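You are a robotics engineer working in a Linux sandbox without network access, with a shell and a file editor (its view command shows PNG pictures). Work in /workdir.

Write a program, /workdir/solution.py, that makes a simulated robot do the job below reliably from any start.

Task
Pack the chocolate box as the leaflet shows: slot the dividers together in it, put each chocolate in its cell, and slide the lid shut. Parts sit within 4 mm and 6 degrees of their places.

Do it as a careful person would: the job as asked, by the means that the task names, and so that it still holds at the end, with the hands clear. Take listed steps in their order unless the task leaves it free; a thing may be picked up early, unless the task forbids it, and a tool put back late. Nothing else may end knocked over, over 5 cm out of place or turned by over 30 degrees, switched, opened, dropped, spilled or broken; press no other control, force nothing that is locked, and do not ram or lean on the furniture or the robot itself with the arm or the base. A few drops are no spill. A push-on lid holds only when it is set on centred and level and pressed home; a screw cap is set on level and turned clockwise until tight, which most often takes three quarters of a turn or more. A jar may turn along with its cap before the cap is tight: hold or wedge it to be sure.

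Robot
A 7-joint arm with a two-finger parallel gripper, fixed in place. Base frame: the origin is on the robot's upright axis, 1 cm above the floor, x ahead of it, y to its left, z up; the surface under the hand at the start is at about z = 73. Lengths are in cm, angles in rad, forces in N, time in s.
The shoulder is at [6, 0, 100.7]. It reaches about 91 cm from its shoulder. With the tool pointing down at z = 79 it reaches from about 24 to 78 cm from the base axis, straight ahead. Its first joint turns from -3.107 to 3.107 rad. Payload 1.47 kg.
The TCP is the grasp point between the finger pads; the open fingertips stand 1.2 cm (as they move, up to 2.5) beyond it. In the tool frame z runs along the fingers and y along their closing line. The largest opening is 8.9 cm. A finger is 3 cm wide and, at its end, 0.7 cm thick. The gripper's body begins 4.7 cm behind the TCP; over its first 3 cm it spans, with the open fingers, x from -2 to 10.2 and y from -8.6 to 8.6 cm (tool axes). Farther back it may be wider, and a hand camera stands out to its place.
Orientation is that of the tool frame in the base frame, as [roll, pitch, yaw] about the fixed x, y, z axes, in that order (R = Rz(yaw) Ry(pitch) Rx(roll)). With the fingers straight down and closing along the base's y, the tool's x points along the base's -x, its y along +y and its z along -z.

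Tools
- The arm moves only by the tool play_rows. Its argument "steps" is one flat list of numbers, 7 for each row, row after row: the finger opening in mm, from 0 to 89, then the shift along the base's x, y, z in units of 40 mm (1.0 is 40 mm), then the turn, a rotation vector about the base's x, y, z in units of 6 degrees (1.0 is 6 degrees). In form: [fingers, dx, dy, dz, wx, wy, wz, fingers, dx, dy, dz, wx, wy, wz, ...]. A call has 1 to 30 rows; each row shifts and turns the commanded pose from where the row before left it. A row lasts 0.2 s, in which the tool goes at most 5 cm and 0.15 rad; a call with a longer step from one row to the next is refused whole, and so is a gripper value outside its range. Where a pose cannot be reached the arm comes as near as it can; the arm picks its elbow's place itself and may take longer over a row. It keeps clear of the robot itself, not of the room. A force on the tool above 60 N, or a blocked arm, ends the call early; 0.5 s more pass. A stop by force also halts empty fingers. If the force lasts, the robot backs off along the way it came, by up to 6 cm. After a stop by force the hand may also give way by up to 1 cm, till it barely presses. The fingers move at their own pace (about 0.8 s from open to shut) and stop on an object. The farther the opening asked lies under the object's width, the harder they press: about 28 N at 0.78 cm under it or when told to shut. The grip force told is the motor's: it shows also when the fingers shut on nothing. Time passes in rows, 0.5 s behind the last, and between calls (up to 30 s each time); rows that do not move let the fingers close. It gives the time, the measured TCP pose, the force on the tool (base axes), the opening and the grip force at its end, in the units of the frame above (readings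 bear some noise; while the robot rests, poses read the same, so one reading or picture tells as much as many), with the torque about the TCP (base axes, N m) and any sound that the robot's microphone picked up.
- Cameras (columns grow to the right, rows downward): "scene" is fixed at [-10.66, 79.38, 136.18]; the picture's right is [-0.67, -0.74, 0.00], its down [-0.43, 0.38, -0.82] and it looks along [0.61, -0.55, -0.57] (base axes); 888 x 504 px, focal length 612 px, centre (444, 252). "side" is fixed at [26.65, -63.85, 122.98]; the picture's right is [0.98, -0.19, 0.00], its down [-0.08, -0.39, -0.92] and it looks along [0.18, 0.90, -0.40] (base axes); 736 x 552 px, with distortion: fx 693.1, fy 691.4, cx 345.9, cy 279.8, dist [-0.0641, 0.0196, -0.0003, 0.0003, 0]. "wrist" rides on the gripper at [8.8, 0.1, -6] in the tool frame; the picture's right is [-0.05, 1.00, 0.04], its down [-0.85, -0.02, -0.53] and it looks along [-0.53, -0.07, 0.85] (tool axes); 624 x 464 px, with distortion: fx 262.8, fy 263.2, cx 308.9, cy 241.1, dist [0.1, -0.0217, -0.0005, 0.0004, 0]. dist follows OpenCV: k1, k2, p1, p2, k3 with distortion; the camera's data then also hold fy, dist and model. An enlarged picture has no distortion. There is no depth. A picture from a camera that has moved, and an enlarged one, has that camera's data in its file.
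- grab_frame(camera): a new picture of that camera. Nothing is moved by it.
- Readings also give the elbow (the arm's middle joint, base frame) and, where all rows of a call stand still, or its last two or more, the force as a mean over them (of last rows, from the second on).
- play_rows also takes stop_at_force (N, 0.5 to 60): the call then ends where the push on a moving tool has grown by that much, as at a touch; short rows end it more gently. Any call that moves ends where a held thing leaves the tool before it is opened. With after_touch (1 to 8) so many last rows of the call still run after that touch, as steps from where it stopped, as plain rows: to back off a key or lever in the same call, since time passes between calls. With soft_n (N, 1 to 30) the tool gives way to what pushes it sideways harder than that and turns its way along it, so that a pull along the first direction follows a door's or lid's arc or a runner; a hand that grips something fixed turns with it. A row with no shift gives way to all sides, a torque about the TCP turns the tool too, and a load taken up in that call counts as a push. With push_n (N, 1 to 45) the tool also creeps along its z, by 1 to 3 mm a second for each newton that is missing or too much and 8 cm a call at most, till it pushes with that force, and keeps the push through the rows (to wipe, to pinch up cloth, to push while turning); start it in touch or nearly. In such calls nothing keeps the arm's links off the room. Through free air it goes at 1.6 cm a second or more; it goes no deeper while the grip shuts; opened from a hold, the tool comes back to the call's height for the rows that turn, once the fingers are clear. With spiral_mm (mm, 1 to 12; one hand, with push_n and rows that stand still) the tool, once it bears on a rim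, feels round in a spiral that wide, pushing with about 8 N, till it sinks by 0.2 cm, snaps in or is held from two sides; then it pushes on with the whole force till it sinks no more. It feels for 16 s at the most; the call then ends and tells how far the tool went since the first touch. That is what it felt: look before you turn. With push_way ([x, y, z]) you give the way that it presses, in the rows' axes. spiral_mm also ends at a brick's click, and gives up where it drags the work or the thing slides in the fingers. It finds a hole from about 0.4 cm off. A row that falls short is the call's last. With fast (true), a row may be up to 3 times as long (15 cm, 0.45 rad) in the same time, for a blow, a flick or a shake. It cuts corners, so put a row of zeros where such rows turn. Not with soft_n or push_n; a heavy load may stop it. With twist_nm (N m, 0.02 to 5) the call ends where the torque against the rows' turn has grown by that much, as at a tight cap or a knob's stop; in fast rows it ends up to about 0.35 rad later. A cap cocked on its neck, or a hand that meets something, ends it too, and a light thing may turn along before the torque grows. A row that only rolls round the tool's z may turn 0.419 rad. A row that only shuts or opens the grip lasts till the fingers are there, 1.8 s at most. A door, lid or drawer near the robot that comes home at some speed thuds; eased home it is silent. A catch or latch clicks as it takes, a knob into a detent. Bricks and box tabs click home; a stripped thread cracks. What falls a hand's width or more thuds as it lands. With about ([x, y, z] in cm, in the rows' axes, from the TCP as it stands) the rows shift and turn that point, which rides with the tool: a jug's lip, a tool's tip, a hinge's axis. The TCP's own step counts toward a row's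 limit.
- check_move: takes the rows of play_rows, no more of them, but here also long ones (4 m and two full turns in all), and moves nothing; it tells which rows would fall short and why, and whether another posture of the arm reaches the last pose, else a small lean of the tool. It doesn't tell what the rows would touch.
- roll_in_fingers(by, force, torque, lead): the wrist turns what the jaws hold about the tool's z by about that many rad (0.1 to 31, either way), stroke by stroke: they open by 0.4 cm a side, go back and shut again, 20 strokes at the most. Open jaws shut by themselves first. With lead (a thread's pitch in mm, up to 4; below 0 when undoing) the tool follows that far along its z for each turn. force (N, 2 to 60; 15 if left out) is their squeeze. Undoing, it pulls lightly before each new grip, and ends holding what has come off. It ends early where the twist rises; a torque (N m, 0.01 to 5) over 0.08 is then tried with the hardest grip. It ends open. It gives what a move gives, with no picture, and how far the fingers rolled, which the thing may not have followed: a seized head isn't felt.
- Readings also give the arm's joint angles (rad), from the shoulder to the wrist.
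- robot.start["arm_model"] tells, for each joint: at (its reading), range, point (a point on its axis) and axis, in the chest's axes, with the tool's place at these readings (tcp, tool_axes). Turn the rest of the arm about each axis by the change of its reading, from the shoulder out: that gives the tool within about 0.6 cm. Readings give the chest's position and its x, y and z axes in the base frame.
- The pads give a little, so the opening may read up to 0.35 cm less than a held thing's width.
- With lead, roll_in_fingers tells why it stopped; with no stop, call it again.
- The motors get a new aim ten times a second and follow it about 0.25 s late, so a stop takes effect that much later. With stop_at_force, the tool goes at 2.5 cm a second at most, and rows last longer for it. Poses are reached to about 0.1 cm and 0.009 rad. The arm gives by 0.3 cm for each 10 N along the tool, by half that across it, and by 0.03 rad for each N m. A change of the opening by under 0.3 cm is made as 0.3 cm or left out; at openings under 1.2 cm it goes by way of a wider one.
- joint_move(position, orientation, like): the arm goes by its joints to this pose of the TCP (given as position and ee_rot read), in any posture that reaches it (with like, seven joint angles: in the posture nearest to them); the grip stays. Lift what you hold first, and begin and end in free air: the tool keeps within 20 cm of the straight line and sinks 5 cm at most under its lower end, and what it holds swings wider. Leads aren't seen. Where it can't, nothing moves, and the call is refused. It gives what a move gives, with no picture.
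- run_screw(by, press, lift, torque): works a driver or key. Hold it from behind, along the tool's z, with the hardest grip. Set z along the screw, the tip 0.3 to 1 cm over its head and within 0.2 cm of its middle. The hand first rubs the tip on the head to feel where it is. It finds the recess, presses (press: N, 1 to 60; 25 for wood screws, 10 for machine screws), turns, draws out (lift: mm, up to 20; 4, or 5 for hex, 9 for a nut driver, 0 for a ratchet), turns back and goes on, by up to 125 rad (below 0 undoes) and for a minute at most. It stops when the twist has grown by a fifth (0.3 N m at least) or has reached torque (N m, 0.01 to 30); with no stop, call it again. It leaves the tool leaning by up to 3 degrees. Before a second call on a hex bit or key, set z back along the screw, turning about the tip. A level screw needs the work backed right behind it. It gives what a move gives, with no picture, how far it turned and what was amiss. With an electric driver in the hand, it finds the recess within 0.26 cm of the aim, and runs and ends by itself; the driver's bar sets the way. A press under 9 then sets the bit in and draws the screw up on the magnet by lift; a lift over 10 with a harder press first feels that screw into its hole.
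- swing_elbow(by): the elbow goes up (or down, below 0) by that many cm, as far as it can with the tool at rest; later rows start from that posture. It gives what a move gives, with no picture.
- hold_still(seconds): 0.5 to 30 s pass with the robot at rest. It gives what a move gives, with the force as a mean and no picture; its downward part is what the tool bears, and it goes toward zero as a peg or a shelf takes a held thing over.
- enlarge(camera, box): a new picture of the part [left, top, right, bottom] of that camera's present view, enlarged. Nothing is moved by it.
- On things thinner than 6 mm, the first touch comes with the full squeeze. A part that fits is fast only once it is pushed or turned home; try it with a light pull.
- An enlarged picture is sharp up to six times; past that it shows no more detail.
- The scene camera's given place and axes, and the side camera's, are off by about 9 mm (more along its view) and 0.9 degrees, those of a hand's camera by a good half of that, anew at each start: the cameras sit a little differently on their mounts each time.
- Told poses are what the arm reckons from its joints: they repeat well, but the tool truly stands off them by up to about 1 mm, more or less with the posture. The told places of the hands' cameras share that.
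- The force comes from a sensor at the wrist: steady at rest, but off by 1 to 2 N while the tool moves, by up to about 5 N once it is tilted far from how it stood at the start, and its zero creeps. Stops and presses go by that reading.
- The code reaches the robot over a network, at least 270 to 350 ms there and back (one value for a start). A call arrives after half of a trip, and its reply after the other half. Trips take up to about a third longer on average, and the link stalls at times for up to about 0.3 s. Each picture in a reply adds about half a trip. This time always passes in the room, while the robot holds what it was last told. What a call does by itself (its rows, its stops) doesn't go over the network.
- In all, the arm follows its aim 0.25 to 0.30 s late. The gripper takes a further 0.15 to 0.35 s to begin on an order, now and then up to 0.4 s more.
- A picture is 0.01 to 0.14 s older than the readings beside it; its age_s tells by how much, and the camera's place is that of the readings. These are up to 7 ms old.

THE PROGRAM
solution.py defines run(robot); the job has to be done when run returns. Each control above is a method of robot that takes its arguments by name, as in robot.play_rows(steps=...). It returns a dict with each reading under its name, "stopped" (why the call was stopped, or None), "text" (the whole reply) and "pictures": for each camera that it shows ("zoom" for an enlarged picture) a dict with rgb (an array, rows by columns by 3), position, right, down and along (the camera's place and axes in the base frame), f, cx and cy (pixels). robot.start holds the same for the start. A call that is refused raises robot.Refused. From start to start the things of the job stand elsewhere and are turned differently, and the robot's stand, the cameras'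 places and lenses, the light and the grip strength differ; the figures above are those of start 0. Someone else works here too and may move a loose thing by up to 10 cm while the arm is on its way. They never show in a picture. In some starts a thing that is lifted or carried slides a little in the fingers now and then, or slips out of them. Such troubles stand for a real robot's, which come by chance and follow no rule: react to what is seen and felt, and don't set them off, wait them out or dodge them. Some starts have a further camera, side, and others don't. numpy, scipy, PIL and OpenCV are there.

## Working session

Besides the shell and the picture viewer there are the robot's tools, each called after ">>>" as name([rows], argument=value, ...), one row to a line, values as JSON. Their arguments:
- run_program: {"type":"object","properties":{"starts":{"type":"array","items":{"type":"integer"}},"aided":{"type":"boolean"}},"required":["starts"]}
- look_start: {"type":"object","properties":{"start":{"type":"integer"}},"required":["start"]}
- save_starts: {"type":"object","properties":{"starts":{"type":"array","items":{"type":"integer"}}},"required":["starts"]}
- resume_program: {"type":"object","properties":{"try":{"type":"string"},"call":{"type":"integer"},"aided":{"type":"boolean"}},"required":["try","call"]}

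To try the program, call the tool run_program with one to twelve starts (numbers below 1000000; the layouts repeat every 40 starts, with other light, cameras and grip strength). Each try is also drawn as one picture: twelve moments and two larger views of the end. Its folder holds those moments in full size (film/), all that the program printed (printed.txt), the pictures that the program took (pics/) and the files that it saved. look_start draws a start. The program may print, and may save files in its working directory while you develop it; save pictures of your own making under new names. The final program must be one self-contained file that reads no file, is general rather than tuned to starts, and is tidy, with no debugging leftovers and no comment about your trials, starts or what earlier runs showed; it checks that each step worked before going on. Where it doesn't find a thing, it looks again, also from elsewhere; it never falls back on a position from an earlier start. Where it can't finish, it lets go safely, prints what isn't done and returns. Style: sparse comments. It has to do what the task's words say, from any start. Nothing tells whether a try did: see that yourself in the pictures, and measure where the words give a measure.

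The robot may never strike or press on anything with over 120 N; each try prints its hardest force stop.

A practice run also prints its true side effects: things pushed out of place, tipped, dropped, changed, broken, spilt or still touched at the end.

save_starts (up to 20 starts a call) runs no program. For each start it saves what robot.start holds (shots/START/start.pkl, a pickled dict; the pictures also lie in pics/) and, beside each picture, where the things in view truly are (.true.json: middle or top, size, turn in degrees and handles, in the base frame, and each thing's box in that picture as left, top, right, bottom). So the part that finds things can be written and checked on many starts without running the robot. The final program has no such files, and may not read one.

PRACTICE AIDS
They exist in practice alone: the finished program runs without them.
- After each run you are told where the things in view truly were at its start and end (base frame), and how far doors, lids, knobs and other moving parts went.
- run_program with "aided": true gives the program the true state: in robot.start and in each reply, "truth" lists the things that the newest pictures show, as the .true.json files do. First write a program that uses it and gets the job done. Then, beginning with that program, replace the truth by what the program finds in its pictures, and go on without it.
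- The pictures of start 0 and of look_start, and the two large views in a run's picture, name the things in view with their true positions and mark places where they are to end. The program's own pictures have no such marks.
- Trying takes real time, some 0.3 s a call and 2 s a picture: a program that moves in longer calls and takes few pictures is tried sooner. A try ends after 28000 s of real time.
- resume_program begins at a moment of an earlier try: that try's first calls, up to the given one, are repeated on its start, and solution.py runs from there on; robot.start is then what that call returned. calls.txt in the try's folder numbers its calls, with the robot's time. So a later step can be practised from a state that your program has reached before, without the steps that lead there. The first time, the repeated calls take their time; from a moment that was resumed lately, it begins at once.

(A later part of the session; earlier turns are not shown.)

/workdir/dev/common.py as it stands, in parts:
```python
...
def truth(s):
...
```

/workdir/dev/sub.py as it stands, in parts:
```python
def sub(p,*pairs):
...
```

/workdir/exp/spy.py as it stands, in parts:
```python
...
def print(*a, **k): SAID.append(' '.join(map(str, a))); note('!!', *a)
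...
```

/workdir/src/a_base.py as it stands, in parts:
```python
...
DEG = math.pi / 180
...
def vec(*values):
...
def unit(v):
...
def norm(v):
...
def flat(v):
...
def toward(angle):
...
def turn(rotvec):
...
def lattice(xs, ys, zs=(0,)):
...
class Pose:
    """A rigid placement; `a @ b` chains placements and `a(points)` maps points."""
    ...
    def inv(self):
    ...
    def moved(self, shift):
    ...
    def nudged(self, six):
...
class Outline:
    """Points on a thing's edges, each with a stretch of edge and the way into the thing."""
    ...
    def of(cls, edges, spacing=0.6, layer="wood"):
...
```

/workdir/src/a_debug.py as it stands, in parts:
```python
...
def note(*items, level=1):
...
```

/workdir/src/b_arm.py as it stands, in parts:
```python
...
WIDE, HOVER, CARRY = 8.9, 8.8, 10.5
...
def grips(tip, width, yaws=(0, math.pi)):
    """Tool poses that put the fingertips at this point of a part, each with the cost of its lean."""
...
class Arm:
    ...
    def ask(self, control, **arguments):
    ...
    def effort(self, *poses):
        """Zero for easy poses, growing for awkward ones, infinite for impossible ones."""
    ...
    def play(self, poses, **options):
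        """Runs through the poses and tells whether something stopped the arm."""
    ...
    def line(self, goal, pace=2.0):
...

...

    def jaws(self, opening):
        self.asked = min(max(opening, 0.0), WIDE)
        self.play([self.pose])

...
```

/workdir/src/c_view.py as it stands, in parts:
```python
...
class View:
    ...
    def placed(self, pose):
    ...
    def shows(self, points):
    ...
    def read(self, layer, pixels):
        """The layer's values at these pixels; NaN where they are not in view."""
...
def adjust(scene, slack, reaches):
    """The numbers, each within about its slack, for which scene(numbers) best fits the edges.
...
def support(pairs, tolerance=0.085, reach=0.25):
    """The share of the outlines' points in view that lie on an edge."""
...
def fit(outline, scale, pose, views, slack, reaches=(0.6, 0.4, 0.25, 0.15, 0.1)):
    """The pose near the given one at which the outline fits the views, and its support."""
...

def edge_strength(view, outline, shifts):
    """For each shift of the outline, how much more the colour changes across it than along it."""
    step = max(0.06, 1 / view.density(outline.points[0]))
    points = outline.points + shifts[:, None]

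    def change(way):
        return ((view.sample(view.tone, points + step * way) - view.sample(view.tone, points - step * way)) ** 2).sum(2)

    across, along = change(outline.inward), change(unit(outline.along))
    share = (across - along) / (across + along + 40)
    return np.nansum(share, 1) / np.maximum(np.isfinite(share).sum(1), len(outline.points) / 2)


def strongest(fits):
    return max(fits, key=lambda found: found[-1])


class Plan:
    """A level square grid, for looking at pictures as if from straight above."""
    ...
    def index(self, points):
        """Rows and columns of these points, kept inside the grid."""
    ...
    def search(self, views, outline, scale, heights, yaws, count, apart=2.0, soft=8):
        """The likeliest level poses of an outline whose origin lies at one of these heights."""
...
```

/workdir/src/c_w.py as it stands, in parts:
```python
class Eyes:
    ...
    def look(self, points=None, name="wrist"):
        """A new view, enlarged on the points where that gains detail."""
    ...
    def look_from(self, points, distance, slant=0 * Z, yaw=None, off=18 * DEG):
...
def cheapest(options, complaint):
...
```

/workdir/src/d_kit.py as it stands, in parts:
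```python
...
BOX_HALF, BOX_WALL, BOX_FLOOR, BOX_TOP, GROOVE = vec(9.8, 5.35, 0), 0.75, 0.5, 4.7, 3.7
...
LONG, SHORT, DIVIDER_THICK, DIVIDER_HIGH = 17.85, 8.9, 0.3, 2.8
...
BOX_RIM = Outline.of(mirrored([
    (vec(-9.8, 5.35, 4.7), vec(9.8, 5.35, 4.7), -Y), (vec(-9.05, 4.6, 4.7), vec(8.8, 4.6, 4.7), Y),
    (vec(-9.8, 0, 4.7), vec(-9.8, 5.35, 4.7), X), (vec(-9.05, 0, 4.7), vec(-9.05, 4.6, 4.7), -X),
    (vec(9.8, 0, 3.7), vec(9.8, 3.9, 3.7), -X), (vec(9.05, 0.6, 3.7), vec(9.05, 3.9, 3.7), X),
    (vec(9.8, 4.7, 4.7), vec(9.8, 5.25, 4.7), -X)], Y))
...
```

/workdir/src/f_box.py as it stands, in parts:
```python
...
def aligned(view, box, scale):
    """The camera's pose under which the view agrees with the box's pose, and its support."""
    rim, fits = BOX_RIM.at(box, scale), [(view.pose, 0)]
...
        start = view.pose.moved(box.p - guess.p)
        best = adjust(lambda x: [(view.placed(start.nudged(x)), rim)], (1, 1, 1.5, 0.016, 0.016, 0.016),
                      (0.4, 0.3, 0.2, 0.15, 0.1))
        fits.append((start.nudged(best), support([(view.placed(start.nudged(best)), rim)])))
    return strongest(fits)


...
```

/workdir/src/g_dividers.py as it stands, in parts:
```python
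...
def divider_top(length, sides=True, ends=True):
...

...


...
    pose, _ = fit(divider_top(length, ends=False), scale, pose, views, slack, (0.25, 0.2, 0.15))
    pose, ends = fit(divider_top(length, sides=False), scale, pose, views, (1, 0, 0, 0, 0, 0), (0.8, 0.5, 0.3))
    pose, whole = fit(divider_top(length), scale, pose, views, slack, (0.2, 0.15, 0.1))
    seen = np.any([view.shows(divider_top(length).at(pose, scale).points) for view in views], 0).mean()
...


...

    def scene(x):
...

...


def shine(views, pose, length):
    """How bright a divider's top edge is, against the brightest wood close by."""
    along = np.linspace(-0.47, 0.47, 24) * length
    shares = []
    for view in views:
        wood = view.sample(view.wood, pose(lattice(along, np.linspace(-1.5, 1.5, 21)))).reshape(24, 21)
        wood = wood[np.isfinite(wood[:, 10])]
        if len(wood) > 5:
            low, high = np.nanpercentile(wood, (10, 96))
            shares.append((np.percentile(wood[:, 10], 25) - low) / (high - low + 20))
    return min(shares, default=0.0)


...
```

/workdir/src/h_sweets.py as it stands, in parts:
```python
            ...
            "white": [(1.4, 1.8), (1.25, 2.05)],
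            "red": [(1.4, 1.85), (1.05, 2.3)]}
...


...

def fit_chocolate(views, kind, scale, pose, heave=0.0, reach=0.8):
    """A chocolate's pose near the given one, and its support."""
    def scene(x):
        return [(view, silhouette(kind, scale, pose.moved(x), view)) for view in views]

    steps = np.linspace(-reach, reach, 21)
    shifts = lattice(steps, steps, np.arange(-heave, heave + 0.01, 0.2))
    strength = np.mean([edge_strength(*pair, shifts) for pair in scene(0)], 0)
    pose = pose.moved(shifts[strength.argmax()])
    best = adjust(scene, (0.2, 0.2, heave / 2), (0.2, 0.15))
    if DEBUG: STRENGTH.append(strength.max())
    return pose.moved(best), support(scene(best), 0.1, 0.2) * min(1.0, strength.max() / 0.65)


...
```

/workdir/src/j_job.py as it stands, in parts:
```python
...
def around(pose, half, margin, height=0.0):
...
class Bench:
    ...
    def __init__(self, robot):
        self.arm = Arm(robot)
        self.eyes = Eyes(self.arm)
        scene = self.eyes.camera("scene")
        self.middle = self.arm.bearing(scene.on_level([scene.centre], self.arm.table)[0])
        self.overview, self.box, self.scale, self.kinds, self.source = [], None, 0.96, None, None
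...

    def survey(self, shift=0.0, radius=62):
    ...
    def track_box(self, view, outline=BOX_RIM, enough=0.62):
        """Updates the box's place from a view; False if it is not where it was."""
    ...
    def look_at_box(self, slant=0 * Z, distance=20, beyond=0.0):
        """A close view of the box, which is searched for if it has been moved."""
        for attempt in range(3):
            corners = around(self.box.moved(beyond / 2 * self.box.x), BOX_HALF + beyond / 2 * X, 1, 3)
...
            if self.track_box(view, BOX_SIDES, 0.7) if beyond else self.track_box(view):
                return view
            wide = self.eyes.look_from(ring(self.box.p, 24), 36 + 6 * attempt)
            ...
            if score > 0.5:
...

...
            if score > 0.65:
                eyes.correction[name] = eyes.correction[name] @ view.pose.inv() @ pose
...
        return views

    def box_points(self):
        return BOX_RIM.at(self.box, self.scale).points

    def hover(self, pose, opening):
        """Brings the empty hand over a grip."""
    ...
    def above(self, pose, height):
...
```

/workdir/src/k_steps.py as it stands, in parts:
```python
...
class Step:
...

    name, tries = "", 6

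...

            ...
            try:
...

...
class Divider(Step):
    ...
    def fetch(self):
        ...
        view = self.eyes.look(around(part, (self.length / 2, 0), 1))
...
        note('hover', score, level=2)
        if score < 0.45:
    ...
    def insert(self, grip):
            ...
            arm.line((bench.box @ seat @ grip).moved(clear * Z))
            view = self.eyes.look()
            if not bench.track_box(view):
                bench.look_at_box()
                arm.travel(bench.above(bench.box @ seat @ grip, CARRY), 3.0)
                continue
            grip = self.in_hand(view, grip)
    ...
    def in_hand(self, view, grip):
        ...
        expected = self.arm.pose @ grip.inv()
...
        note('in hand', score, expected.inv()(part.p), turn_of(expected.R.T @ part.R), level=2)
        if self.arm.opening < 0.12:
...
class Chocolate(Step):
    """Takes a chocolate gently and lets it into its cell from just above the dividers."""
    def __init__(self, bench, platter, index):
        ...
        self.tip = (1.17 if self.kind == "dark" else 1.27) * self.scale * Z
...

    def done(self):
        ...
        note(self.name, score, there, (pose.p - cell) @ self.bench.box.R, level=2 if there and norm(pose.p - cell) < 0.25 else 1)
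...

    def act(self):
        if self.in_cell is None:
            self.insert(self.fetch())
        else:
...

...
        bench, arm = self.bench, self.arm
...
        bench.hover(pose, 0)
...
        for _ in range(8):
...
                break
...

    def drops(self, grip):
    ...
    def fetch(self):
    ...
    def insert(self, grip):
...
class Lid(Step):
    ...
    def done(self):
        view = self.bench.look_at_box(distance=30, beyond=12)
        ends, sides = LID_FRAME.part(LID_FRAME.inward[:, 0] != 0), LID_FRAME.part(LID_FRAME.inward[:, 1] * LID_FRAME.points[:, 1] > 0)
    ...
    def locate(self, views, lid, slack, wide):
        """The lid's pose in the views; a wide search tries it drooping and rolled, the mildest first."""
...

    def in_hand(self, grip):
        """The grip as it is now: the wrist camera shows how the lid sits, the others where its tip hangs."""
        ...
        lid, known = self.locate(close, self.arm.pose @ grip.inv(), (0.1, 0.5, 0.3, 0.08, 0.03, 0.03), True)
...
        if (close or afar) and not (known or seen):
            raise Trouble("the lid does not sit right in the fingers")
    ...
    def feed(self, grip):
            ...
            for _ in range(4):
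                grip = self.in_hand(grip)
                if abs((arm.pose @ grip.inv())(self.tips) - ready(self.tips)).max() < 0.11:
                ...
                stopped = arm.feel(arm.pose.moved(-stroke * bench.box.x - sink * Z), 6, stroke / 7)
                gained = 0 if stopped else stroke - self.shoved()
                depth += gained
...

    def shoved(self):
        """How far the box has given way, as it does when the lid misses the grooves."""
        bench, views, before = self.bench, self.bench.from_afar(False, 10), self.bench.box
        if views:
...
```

```bash
cd /workdir && cat > /tmp/e.py <<'E'
import sys; sys.path.insert(0,'dev')
from sub import sub
s=open('src/h_sweets.py').read()
es=s[s.index('def edge_strength'):s.index('def fit_chocolate')]
sub('src/h_sweets.py',es,'','strength.max() / 0.4)','strength.max() / 0.65)')
sub('src/c_view.py','def strongest(fits):',es+'def strongest(fits):')
sub('src/g_dividers.py','def fit_divider(views','''def divider_silhouette(length, scale, pose, view):
    half, axes = scale * vec(length, DIVIDER_THICK, DIVIDER_HIGH) / 2, np.eye(3)
    middle = pose.moved(-half[2] * pose.z)
    eye, edges = middle.inv()(view.pose.p), []
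    for front, back in itertools.product([*axes, *-axes], repeat=2):
        if front @ back == 0 and front @ eye > abs(front) @ half and back @ eye <= abs(back) @ half:
            spot, along = (front + back) * half, np.cross(front, back)
            inward, reach = unit(np.cross(along, spot - eye)), along * np.maximum(half - 0.25, 0.1)
            edges.append((spot - reach, spot + reach, inward))
    return Outline.of(edges, 0.35, "tone").at(middle)


def fit_divider(views''',
('def fit_divider(views','def shine'),'''def fit_divider(views, length, scale, pose):
    """A standing divider's pose and support."""
    slack = 0.2, 0.2, 0.3, 0, 0.05, 0.03
    pose, _ = fit(divider_top(length, ends=False), scale, pose, views, slack, (0.25, 0.2, 0.15))
    pose, ends = fit(divider_top(length, sides=False), scale, pose, views, (1, 0, 0, 0, 0, 0), (0.8, 0.5, 0.3))
    pose, whole = fit(divider_top(length), scale, pose, views, slack, (0.2, 0.15, 0.1))
    seen = np.any([view.shows(divider_top(length).at(pose, scale).points) for view in views], 0).mean()
    return pose, seen ** 3 * whole * (0.5 + 0.5 * ends) * min(1.0, 1.5 * shine(views, pose, length * scale))


def held_divider(close, afar, length, scale, part, pivot):
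    """The pose of a divider that may have slid in its own plane or turned about the pivot."""
    def turned(degrees):
        pose = part @ Pose(pivot, turn(Y * degrees * DEG)) @ Pose(-pivot)
        shifts = lattice(np.arange(-8, 9) / 10, (0,), np.arange(-8, 5) / 10) @ pose.R.T
        strength = np.mean([edge_strength(view, divider_silhouette(length, scale, pose, view), shifts)
                            for view in afar], 0) - 0.05 * np.linalg.norm(shifts, axis=1) - abs(degrees) / 200
        return pose.moved(shifts[strength.argmax()]), strength.max()

    def scene(x):
        pose = guess.nudged(x)
        return ([(close, divider_top(length).at(pose, scale))]
                + [(view, outline.at(pose @ guess.inv())) for view, outline in zip(afar, outlines)])

    guess = strongest([(part, 0.3)] + [turned(degrees) for degrees in np.arange(-15, 16) if afar])[0]
    outlines = [divider_silhouette(length, scale, guess, view) for view in afar]
    best = adjust(scene, (0.3, 0.1, 0.15, 0, 0.02, 0.01), (0.3, 0.2, 0.15, 0.1))
    return guess.nudged(best), support(scene(best)[:1])


''')
sub('src/j_job.py',('    def from_afar','    def box_points'),'''    def from_afar(self, align=True, beyond=0.0):
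        """Views of the box by those fixed cameras whose places could be corrected by it."""
        eyes, views = self.eyes, []
        for name in eyes.fixed:
            view = eyes.look(around(self.box.moved(beyond / 2 * self.box.x), BOX_HALF + beyond / 2 * X, 4, 4), name)
            pose, score = aligned(view, self.box, self.scale) if align else (view.pose, 0)
            if align: note('aligned', name, score, view.pose.inv()(pose.p), level=2)
            if score > 0.65:
                eyes.correction[name] = eyes.correction[name] @ view.pose.inv() @ pose
                view = view.placed(pose)
                self.trusted.add(name)
            if name in self.trusted:
                views.append(view)
        return views

''','''[], None, 0.96, None, None
''','''[], None, 0.96, None, None
        self.trusted = set()
''','''            view = self.eyes.look_from(corners, distance, self.box.R @ slant)''',
'''            view = self.eyes.look_from(corners, distance, self.box.R @ slant, off=(26 if beyond else 18) * DEG)''')
sub('src/f_box.py','''    for guess in Plan(box.p, 17, 0.2).search([view], BOX_RIM, scale, [box.p[2]], box.yaw + vec(-1, 0, 1) * DEG, 6, 0.4):''',
'''    guesses = Plan(box.p, 17, 0.2).search([view], BOX_RIM, scale, [box.p[2]], box.yaw + vec(-1, 0, 1) * DEG, 6, 0.4)
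    for guess in [box] + guesses:''')
sub('src/k_steps.py',
'''        part, score = fit_divider([view], self.length, self.scale, part, 0, False)
''','''        part, score = fit(divider_top(self.length), self.scale, part, [view], (0.1, 0.2, 0, 0, 0, 0.03), (0.25, 0.2, 0.15, 0.1))
        score *= min(1.0, 1.5 * shine([view], part, self.length * self.scale))
''',
('''        part, score = fit(divider_top(self.length), self.scale, expected''',"        note('in hand'"),
'''        part, score = held_divider(view, self.bench.from_afar(), self.length, self.scale, expected, grip(2 * Z))
''',
'distance=28, beyond=14','distance=30, beyond=12',
'def in_hand(self, grip, cameras):','def in_hand(self, grip):',
'''        lid, seen = self.locate(self.bench.from_afar(cameras), lid,
                                (0.1, 0.1, 0.1, 0.008, 0.01 if known else 0.03, 0.007), not known)
        if (close or cameras) and''','''        afar = self.bench.from_afar(beyond=10)
        lid, seen = self.locate(afar, lid, (0.1, 0.1, 0.1, 0.008, 0.01 if known else 0.03, 0.007), not known)
        if (close or afar) and''',
'        cameras = bench.align_cameras()\n','','self.in_hand(grip, cameras)','self.in_hand(grip)',
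'stroke - self.shoved(cameras)','stroke - self.shoved()','            self.shoved(cameras)','            self.shoved()',
'def shoved(self, cameras)','def shoved(self)','self.bench.from_afar(cameras), self.bench.box','self.bench.from_afar(False, 10), self.bench.box',
'''        return there and norm(pose.p - cell) < 0.36

    def act(self):
        if self.in_cell is None:
            self.insert(self.fetch())
''','''        return there and norm(pose.p - cell) < (0.3 if self.nudges < 2 else 0.4)

    def act(self):
        if self.in_cell is None:
            self.insert(self.fetch())
        else:
            self.nudge()

    def nudge(self):
        """Draws the chocolate to the middle of its cell under the lightly resting fingertips."""
        bench, arm = self.bench, self.arm
        self.nudges += 1
        shift = flat(bench.box(self.cell) - self.in_cell.p)
        top = self.in_cell.p + shift / 2 + self.scale * TOPS[self.kind] * Z
        pose = cheapest([(5 * lean + arm.effort(pose, bench.above(pose, CARRY)), pose) for lean, pose
                         in grips(top, 0, bench.box.yaw + np.arange(4) * math.pi / 2)], "the cell is out of reach")
        bench.hover(pose, 0)
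        arm.line(pose.moved(0.7 * Z), 0.6)
        free = arm.weigh()
        for _ in range(8):
            arm.play([arm.pose.moved(-0.14 * Z)])
            push = arm.weigh() - free
            if push > 0.8:
                break
        at = arm.pose
        arm.line(arm.pose.moved(shift), 0.15)
        note('nudge', self.kind, at.p[2] - pose.p[2], push, arm.weigh() - free, shift, arm.pose.p - at.p)
''',
'''            if bench.track_box(self.eyes.look()):
                goal = min(''','''            view = self.eyes.look()
            if bench.track_box(view):
                held, score = fit_chocolate([view], self.kind, self.scale, arm.pose @ grip.inv())
                note('held', score, (held.p - (arm.pose @ grip.inv()).p) @ arm.pose.R)
                goal = min(''',
'        self.in_cell = None\n','        self.in_cell, self.nudges = None, 0\n','name, tries = "", 4','name, tries = "", 6')
sub('src/h_sweets.py','''(1.05, 2.3)]}
''','''(1.05, 2.3)]}
TOPS = {"dark": 2.6, "gold": 2.9, "white": 2.2, "red": 2.3}
''')
sub('src/b_arm.py','    def jaws(self','''    def weigh(self):
        """The upward force on the resting tool."""
        self.ask("hold_still", seconds=0.8)
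        return self.reply["force"][2]

    def jaws(self''')
E
python /tmp/e.py; cat > exp/offc.py <<'E'


def _drops(self, grip, old=Chocolate.drops):
    k = int(self.name.split()[1])
    return [(c, p.moved(self.bench.box.R @ (0.42 * toward(k * 2.2 + self.bench.box.yaw)))) for c, p in old(self, grip)]
Chocolate.drops = _drops
E
bash build.sh exp/offc.py exp/spy.py; cd dev; python t_choc.py | cut -c1-150; python -c "
from common import *
print({t['name'][:5]:t['size'] for t in truth(0)})"; grep -B3 -A3 '!! Choc' ../runs/022_start2/notes.txt
```

```text
1813 solution.py
1 2 1.9s miss [] false [] xy 0.08 z -0.09..0.02 | survey miss ['white'] false [] 
2 2 1.2s miss [] false [] xy 0.10 z -0.08..0.24 | survey miss [] false [] 
4 2 1.1s miss [] false [] xy 0.08 z -0.08..0.10 | survey miss [] false [] 
5 2 1.2s miss [] false [] xy 0.10 z -0.19..0.04 | survey miss ['dark', 'white', 'red', 'white', 'dark'] false [] 
18 2 1.4s miss [] false [] xy 0.06 z -0.09..-0.00 | survey miss ['dark', 'gold', 'red', 'white', 'red', 'dark'] false [] 
20 2 1.4s miss [] false [] xy 0.08 z 0.02..0.17 | survey miss [] false [] 
21 2 1.2s miss [] false [] xy 0.11 z -0.18..-0.03 | survey miss ['dark', 'dark'] false [] 
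26 2 1.3s miss [] false [] xy 0.08 z -0.16..-0.03 | survey miss ['white', 'white'] false [] 
29 2 1.0s miss [] false [] xy 0.10 z -0.05..0.09 | survey miss ['white'] false [] 
31 2 1.0s miss [] false [] xy 0.08 z -0.19..0.06 | survey miss ['white', 'dark'] false [] 
36 2 1.4s miss [] false [] xy 0.15 z -0.06..0.10 | survey miss [] false [] 
39 2 1.3s miss [] false [] xy 0.08 z -0.16..0.01 | survey miss ['white'] false [] 
{'choco': [19.5, 10.7, 4.7], 'long ': [17.8, 0.3, 2.8], 'short': [9.0, 0.3, 2.8], 'dark ': [2.9, 2.8, 2.6], 'gold ': [2.9, 2.8, 2.9], 'white': [2.9, 2.8, 2.1], 'red f': [2.9, 2.8, 2.3], 'slidi': [18.7, 9.8, 2.0], 'divid': [15.8, 7.0, 1.5]}
#254 sweets 3
#256 hover 1.00 [-0.013 -0.04 0.000] 0.000
#258 took 2.23 2.72 0.10 [0.018 0.05 0.010]
#258 !! Chocolate 6 (dark): the fingers did not get hold of the part.
#258 at [52.80 17.61 77.28] 478.80 None
#262 box 1.00 [-0.017 0.009 -0.013]
#262 Chocolate 6 (dark) 0.43 False [0.89 -0.28 0.000]
```

>>> run_program(starts=[6,35,9], aided=true)

```text
start 6: the program ran to its end; ended at 478 s after 256 calls; force stops 0; side effects: none; picture: runs/024_start6/film.png
truly, at the start (base frame, cm): chocolate box middle [55.9, 27.8, 77.3], turned -60.0 degrees; long divider middle [45.0, 59.7, 77.0], turned 24.0 degrees; short divider middle [43.4, 57.0, 77.0], turned -152.0 degrees; short divider middle [45.2, 53.7, 77.0], turned -152.0 degrees; short divider middle [46.9, 50.4, 77.0], turned -152.0 degrees; dark chocolate truffle middle [64.3, 9.9, 76.9], turned 101.0 degrees; gold foil praline middle [70.6, 6.5, 77.0], turned 114.0 degrees; white chocolate praline middle [71.7, 12.6, 76.6], turned -16.0 degrees; red foil praline middle [67.6, -6.8, 76.7], turned -136.0 degrees; white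 chocolate praline middle [66.3, 5.1, 76.6], turned 100.0 degrees; red foil praline middle [74.1, -2.5, 76.7], turned -87.0 degrees; dark chocolate truffle middle [65.7, 0.8, 76.9], turned -53.0 degrees; gold foil praline middle [73.3, 2.6, 77.0], turned -45.0 degrees; sliding lid middle [85.0, 13.0, 77.3], turned 96.0 degrees; chocolate platter middle [69.4, 3.6, 75.3], turned -77.0 degrees
truly, at the end (base frame, cm): chocolate box middle [55.9, 28.1, 77.3], turned -60.0 degrees; long divider middle [55.9, 28.1, 76.9], turned -60.0 degrees; short divider middle [55.9, 28.1, 76.9], turned -149.0 degrees; short divider middle [58.2, 24.2, 76.9], turned -149.0 degrees; short divider middle [53.7, 32.0, 76.9], turned -150.0 degrees; dark chocolate truffle middle [64.3, 9.9, 76.9], turned 101.0 degrees; gold foil praline middle [70.6, 6.5, 77.0], turned 114.0 degrees; white chocolate praline middle [71.7, 12.6, 76.6], turned -16.0 degrees; red foil praline middle [61.8, 23.6, 76.6], turned -107.0 degrees; white chocolate praline middle [66.3, 5.1, 76.6], turned 100.0 degrees; red foil praline middle [74.1, -2.5, 76.7], turned -87.0 degrees; dark chocolate truffle middle [65.7, 0.8, 76.9], turned -53.0 degrees; gold foil praline middle [73.3, 2.6, 77.0], turned -45.0 degrees; sliding lid middle [85.0, 13.0, 77.3], turned 96.0 degrees; chocolate platter middle [69.4, 3.6, 75.3], turned -77.0 degrees; chocolate box leaflet middle [73.6, 50.0, 87.8], turned -57.0 degrees
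0 troubles; Not done from this step on. Chocolate 1 (red): it did not work after several attempts.

start 35: the program ran to its end; ended at 596 s after 315 calls; force stops 0; side effects: none; picture: runs/024_start35/film.png
truly, at the start (base frame, cm): chocolate box middle [45.7, 31.6, 76.0], turned 38.0 degrees; long divider middle [41.5, 57.8, 75.6], turned -5.0 degrees; short divider middle [43.2, 50.6, 75.7], turned 163.0 degrees; short divider middle [43.9, 48.2, 75.7], turned 168.0 degrees; short divider middle [43.8, 45.8, 75.7], turned 166.0 degrees; dark chocolate truffle middle [43.2, 10.1, 75.6], turned 141.0 degrees; gold foil praline middle [46.6, -1.7, 75.7], turned -100.0 degrees; white chocolate praline middle [43.2, 3.4, 75.4], turned 159.0 degrees; red foil praline middle [49.2, 7.5, 75.5], turned -47.0 degrees; white chocolate praline middle [45.1, -11.7, 75.4], turned -123.0 degrees; red foil praline middle [51.4, 1.7, 75.5], turned 166.0 degrees; dark chocolate truffle middle [50.5, -8.5, 75.6], turned 60.0 degrees; gold foil praline middle [50.6, -2.6, 75.7], turned -9.0 degrees; sliding lid middle [79.3, 3.9, 75.7], turned 48.0 degrees; divider block middle [44.3, 50.0, 74.5], turned -102.0 degrees
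truly, at the end (base frame, cm): chocolate box middle [43.0, 24.7, 76.0], turned 99.0 degrees; long divider middle [43.0, 24.7, 75.6], turned -81.0 degrees; short divider middle [43.0, 24.7, 75.6], turned -170.0 degrees; short divider middle [43.8, 20.3, 75.6], turned -171.0 degrees; short divider middle [42.3, 29.1, 75.6], turned 9.0 degrees; dark chocolate truffle middle [43.2, 10.1, 75.6], turned 141.0 degrees; gold foil praline middle [46.6, -1.7, 75.7], turned -100.0 degrees; white chocolate praline middle [43.2, 3.4, 75.4], turned 159.0 degrees; red foil praline middle [40.0, 30.6, 75.3], turned -57.0 degrees; white chocolate praline middle [40.5, 27.2, 75.2], turned -100.0 degrees; red foil praline middle [51.4, 1.7, 75.5], turned 166.0 degrees; dark chocolate truffle middle [50.5, -8.5, 75.6], turned 60.0 degrees; gold foil praline middle [50.6, -2.6, 75.7], turned -9.0 degrees; sliding lid middle [79.3, 3.9, 75.7], turned 48.0 degrees; chocolate platter middle [48.4, 0.0, 74.1], turned -83.0 degrees; divider block middle [44.3, 50.0, 74.5], turned -102.0 degrees
0 troubles; Not done from this step on. Chocolate 2 (white): it did not work after several attempts.

start 9: the program ran to its end; ended at 505 s after 289 calls; force stops 0; side effects: none; picture: runs/024_start9/film.png
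truly, at the start (base frame, cm): chocolate box middle [47.4, 37.6, 76.7], turned 104.0 degrees; long divider middle [32.9, 59.5, 76.3], turned 13.0 degrees; short divider middle [31.8, 54.9, 76.3], turned -170.0 degrees; short divider middle [32.6, 53.1, 76.3], turned -170.0 degrees; short divider middle [33.2, 49.4, 76.3], turned 10.0 degrees; dark chocolate truffle middle [48.8, 18.4, 76.3], turned 91.0 degrees; gold foil praline middle [54.1, 5.6, 76.4], turned -83.0 degrees; white chocolate praline middle [51.8, 10.8, 76.0], turned -139.0 degrees; red foil praline middle [58.2, 4.9, 76.1], turned -157.0 degrees; white chocolate praline middle [58.4, 16.4, 76.0], turned 48.0 degrees; red foil praline middle [62.4, 3.3, 76.1], turned 91.0 degrees; dark chocolate truffle middle [54.5, 19.3, 76.3], turned -85.0 degrees; gold foil praline middle [61.5, 10.7, 76.4], turned 112.0 degrees; sliding lid middle [66.7, 32.8, 76.6], turned -85.0 degrees; divider block middle [32.2, 55.0, 75.1], turned -80.0 degrees
truly, at the end (base frame, cm): chocolate box middle [51.6, 37.4, 76.7], turned 124.0 degrees; long divider middle [51.6, 37.4, 76.2], turned 124.0 degrees; short divider middle [32.1, 55.0, 76.3], turned -169.0 degrees; short divider middle [51.6, 37.3, 77.8], turned -149.0 degrees; short divider middle [49.1, 41.2, 76.2], turned 34.0 degrees; dark chocolate truffle middle [48.8, 18.4, 76.3], turned 91.0 degrees; gold foil praline middle [54.1, 5.6, 76.4], turned -83.0 degrees; white chocolate praline middle [51.8, 10.8, 76.0], turned -139.0 degrees; red foil praline middle [58.2, 4.9, 76.1], turned -157.0 degrees; white chocolate praline middle [58.4, 16.4, 76.0], turned 48.0 degrees; red foil praline middle [62.4, 3.3, 76.1], turned 91.0 degrees; dark chocolate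 truffle middle [54.5, 19.3, 76.3], turned -85.0 degrees; gold foil praline middle [61.5, 10.7, 76.4], turned 112.0 degrees; sliding lid middle [66.7, 32.8, 76.6], turned -85.0 degrees; divider block middle [32.2, 55.0, 75.1], turned -80.0 degrees; lid rest middle [68.9, 32.1, 75.0], turned -55.0 degrees
3 troubles; Not done from this step on. Short divider 2: it did not work after several attempts.
```

```bash
cd /workdir; ls; wc -l src/*.py; for s in 6 35 9; do echo == $s; grep -n -i -E 'nudge|held|in hand|blocked|!!' runs/024_start$s/notes.txt | cut -c1-220 | head -60; done
```

```text
__pycache__
build.sh
dev
exp
pics
runs
shots
solution.py
src
start0
viz
  147 src/a_base.py
   18 src/a_debug.py
  211 src/b_arm.py
  218 src/c_view.py
   69 src/c_w.py
   23 src/d_kit.py
   61 src/e_leaflet.py
   75 src/f_box.py
  108 src/g_dividers.py
   80 src/h_sweets.py
  162 src/j_job.py
  600 src/k_steps.py
 1772 total
== 6
1:#2 !! unwind [2.32 -1.74 -0.42 1.92 -1.47 2.65 -3.06]
10:#37 in hand 1.00 [-0.05 0.11 -0.32] [-0.000 0.07 -0.003]
21:#63 in hand 0.45 [0.11 0.02 0.08] [0.000 -0.006 0.005]
23:#64 blocked [0.05 0.03 4.01]
27:#68 in hand 0.41 [0.10 0.03 0.06] [0.000 -0.008 0.006]
38:#88 in hand 0.41 [0.11 0.12 0.04] [0.000 -0.005 0.003]
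40:#90 blocked [0.013 0.06 2.71]
44:#94 in hand 0.41 [0.14 0.11 0.020] [0.000 -0.003 0.001]
55:#119 in hand 0.60 [-0.05 0.05 0.03] [-0.000 -0.006 0.007]
63:#140 held 0.85 [-0.76 0.04 0.000]
67:#167 nudge red -0.16 2.20 2.20 [-0.49 -0.14 0.000] [-0.45 -0.17 0.010]
70:#187 nudge red -0.17 2.60 2.70 [-0.48 -0.14 0.000] [-0.41 -0.15 0.04]
73:#209 nudge red -0.15 2.50 2.80 [-0.46 -0.14 0.000] [-0.43 -0.14 0.010]
76:#231 nudge red -0.14 2.60 3.20 [-0.45 -0.13 0.000] [-0.38 -0.10 0.010]
79:#253 nudge red -0.16 2.70 2.40 [-0.43 -0.12 0.000] [-0.37 -0.07 0.020]
82:#256 !! Not done from this step on. Chocolate 1 (red): it did not work after several attempts.
== 35
14:#50 in hand 0.78 [0.08 0.003 -0.14] [-0.000 0.003 -0.002]
25:#78 in hand 0.91 [-0.02 0.03 0.02] [0.000 0.003 0.004]
36:#102 in hand 0.91 [0.001 -0.06 0.11] [0.000 0.002 -0.001]
47:#125 in hand 0.95 [0.13 -0.12 0.004] [-0.000 0.000 0.001]
55:#146 held 1.00 [0.06 -0.03 -0.000]
59:#170 nudge red 0.03 1.60 2.50 [-0.37 0.17 0.000] [-0.39 0.15 -0.010]
62:#188 nudge red 0.03 2.10 3.00 [-0.32 0.19 0.000] [-0.35 0.09 -0.04]
69:#205 held 1.00 [0.11 -0.002 0.000]
73:#228 nudge white -0.08 1.90 2.60 [-0.16 -0.86 0.000] [-0.15 -0.85 -0.02]
76:#250 nudge white -0.10 3.40 3.70 [-0.11 -0.75 0.000] [-0.11 -0.60 0.000]
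79:#270 nudge white -0.05 1.70 2.60 [-0.09 -0.79 0.000] [-0.11 -0.74 -0.03]
82:#292 nudge white -0.11 3.70 3.70 [-0.06 -0.73 0.000] [-0.09 -0.69 0.000]
85:#312 nudge white -0.09 2.60 3.40 [-0.07 -0.72 0.000] [-0.08 -0.70 0.010]
88:#315 !! Not done from this step on. Chocolate 2 (white): it did not work after several attempts.
== 9
14:#49 in hand 1.00 [-0.04 0.019 -0.11] [0.000 0.004 0.001]
25:#75 in hand 1.00 [-0.08 -0.03 0.06] [0.000 0.018 0.007]
36:#96 in hand 0.71 [-0.04 0.03 -0.07] [-0.000 0.004 0.007]
47:#120 in hand 0.82 [0.09 0.08 -0.04] [-0.000 -0.002 0.004]
49:#122 blocked [-0.001 0.06 4.27]
53:#126 in hand 0.77 [-0.017 0.007 -0.010] [0.000 -0.001 -0.000]
55:#128 blocked [0.08 0.04 4.16]
59:#132 in hand 0.91 [-0.10 -0.005 0.011] [-0.000 -0.002 0.003]
61:#134 blocked [0.06 0.04 3.65]
65:#138 in hand 0.95 [-0.09 0.015 0.25] [0.000 -0.08 -0.004]
67:#144 blocked [0.002 0.04 2.79]
71:#148 in hand 0.80 [0.12 -0.04 -0.04] [-0.000 0.002 -0.001]
73:#150 blocked [0.013 -0.03 4.13]
77:#154 in hand 0.60 [0.03 0.02 0.04] [0.000 0.001 -0.001]
79:#156 blocked [0.08 0.013 4.25]
80:#156 !! Short divider 2: the divider does not go between the ribs.
91:#178 in hand 0.73 [0.10 0.04 0.05] [-0.000 0.000 0.000]
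93:#181 blocked [0.05 -0.006 2.79]
97:#185 in hand 1.00 [-0.08 0.02 -0.03] [-0.000 0.001 0.005]
99:#187 blocked [0.02 -0.009 4.24]
103:#191 in hand 1.00 [0.07 0.03 0.02] [-0.000 -0.005 -0.001]
105:#193 blocked [-0.018 0.07 4.22]
109:#197 in hand 0.73 [0.03 -0.04 0.016] [0.000 -0.003 -0.001]
111:#199 blocked [0.07 -0.013 4.15]
115:#203 in hand 0.95 [-0.14 -0.007 -0.016] [-0.000 0.001 0.003]
117:#206 blocked [0.06 0.016 2.71]
121:#210 in hand 0.82 [0.13 0.04 0.015] [0.000 -0.005 -0.002]
123:#212 blocked [-0.017 0.007 4.27]
124:#212 !! Short divider 2: the divider does not go between the ribs.
139:#248 in hand 0.82 [0.14 0.06 0.007] [0.000 0.001 0.004]
141:#250 blocked [0.08 0.10 4.26]
145:#254 in hand 0.86 [-0.16 -0.018 -0.014] [-0.000 -0.001 0.003]
147:#256 blocked [0.001 0.010 4.22]
151:#260 in hand 0.73 [0.12 0.003 0.008] [-0.000 -0.008 -0.003]
153:#262 blocked [0.004 0.03 4.20]
157:#266 in hand 0.73 [0.04 0.03 0.05] [-0.000 -0.002 -0.001]
159:#268 blocked [-0.012 0.03 4.16]
163:#272 in hand 0.77 [-0.06 -0.03 0.002] [0.000 -0.001 0.003]
165:#274 blocked [0.04 -0.03 4.07]
169:#278 in hand 0.73 [0.03 -0.009 -0.04] [0.000 0.014 -0.003]
171:#280 blocked [0.05 0.013 4.22]
172:#280 !! Short divider 2: the divider does not go between the ribs.
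176:#289 !! Not done from this step on. Short divider 2: it did not work after several attempts.
```

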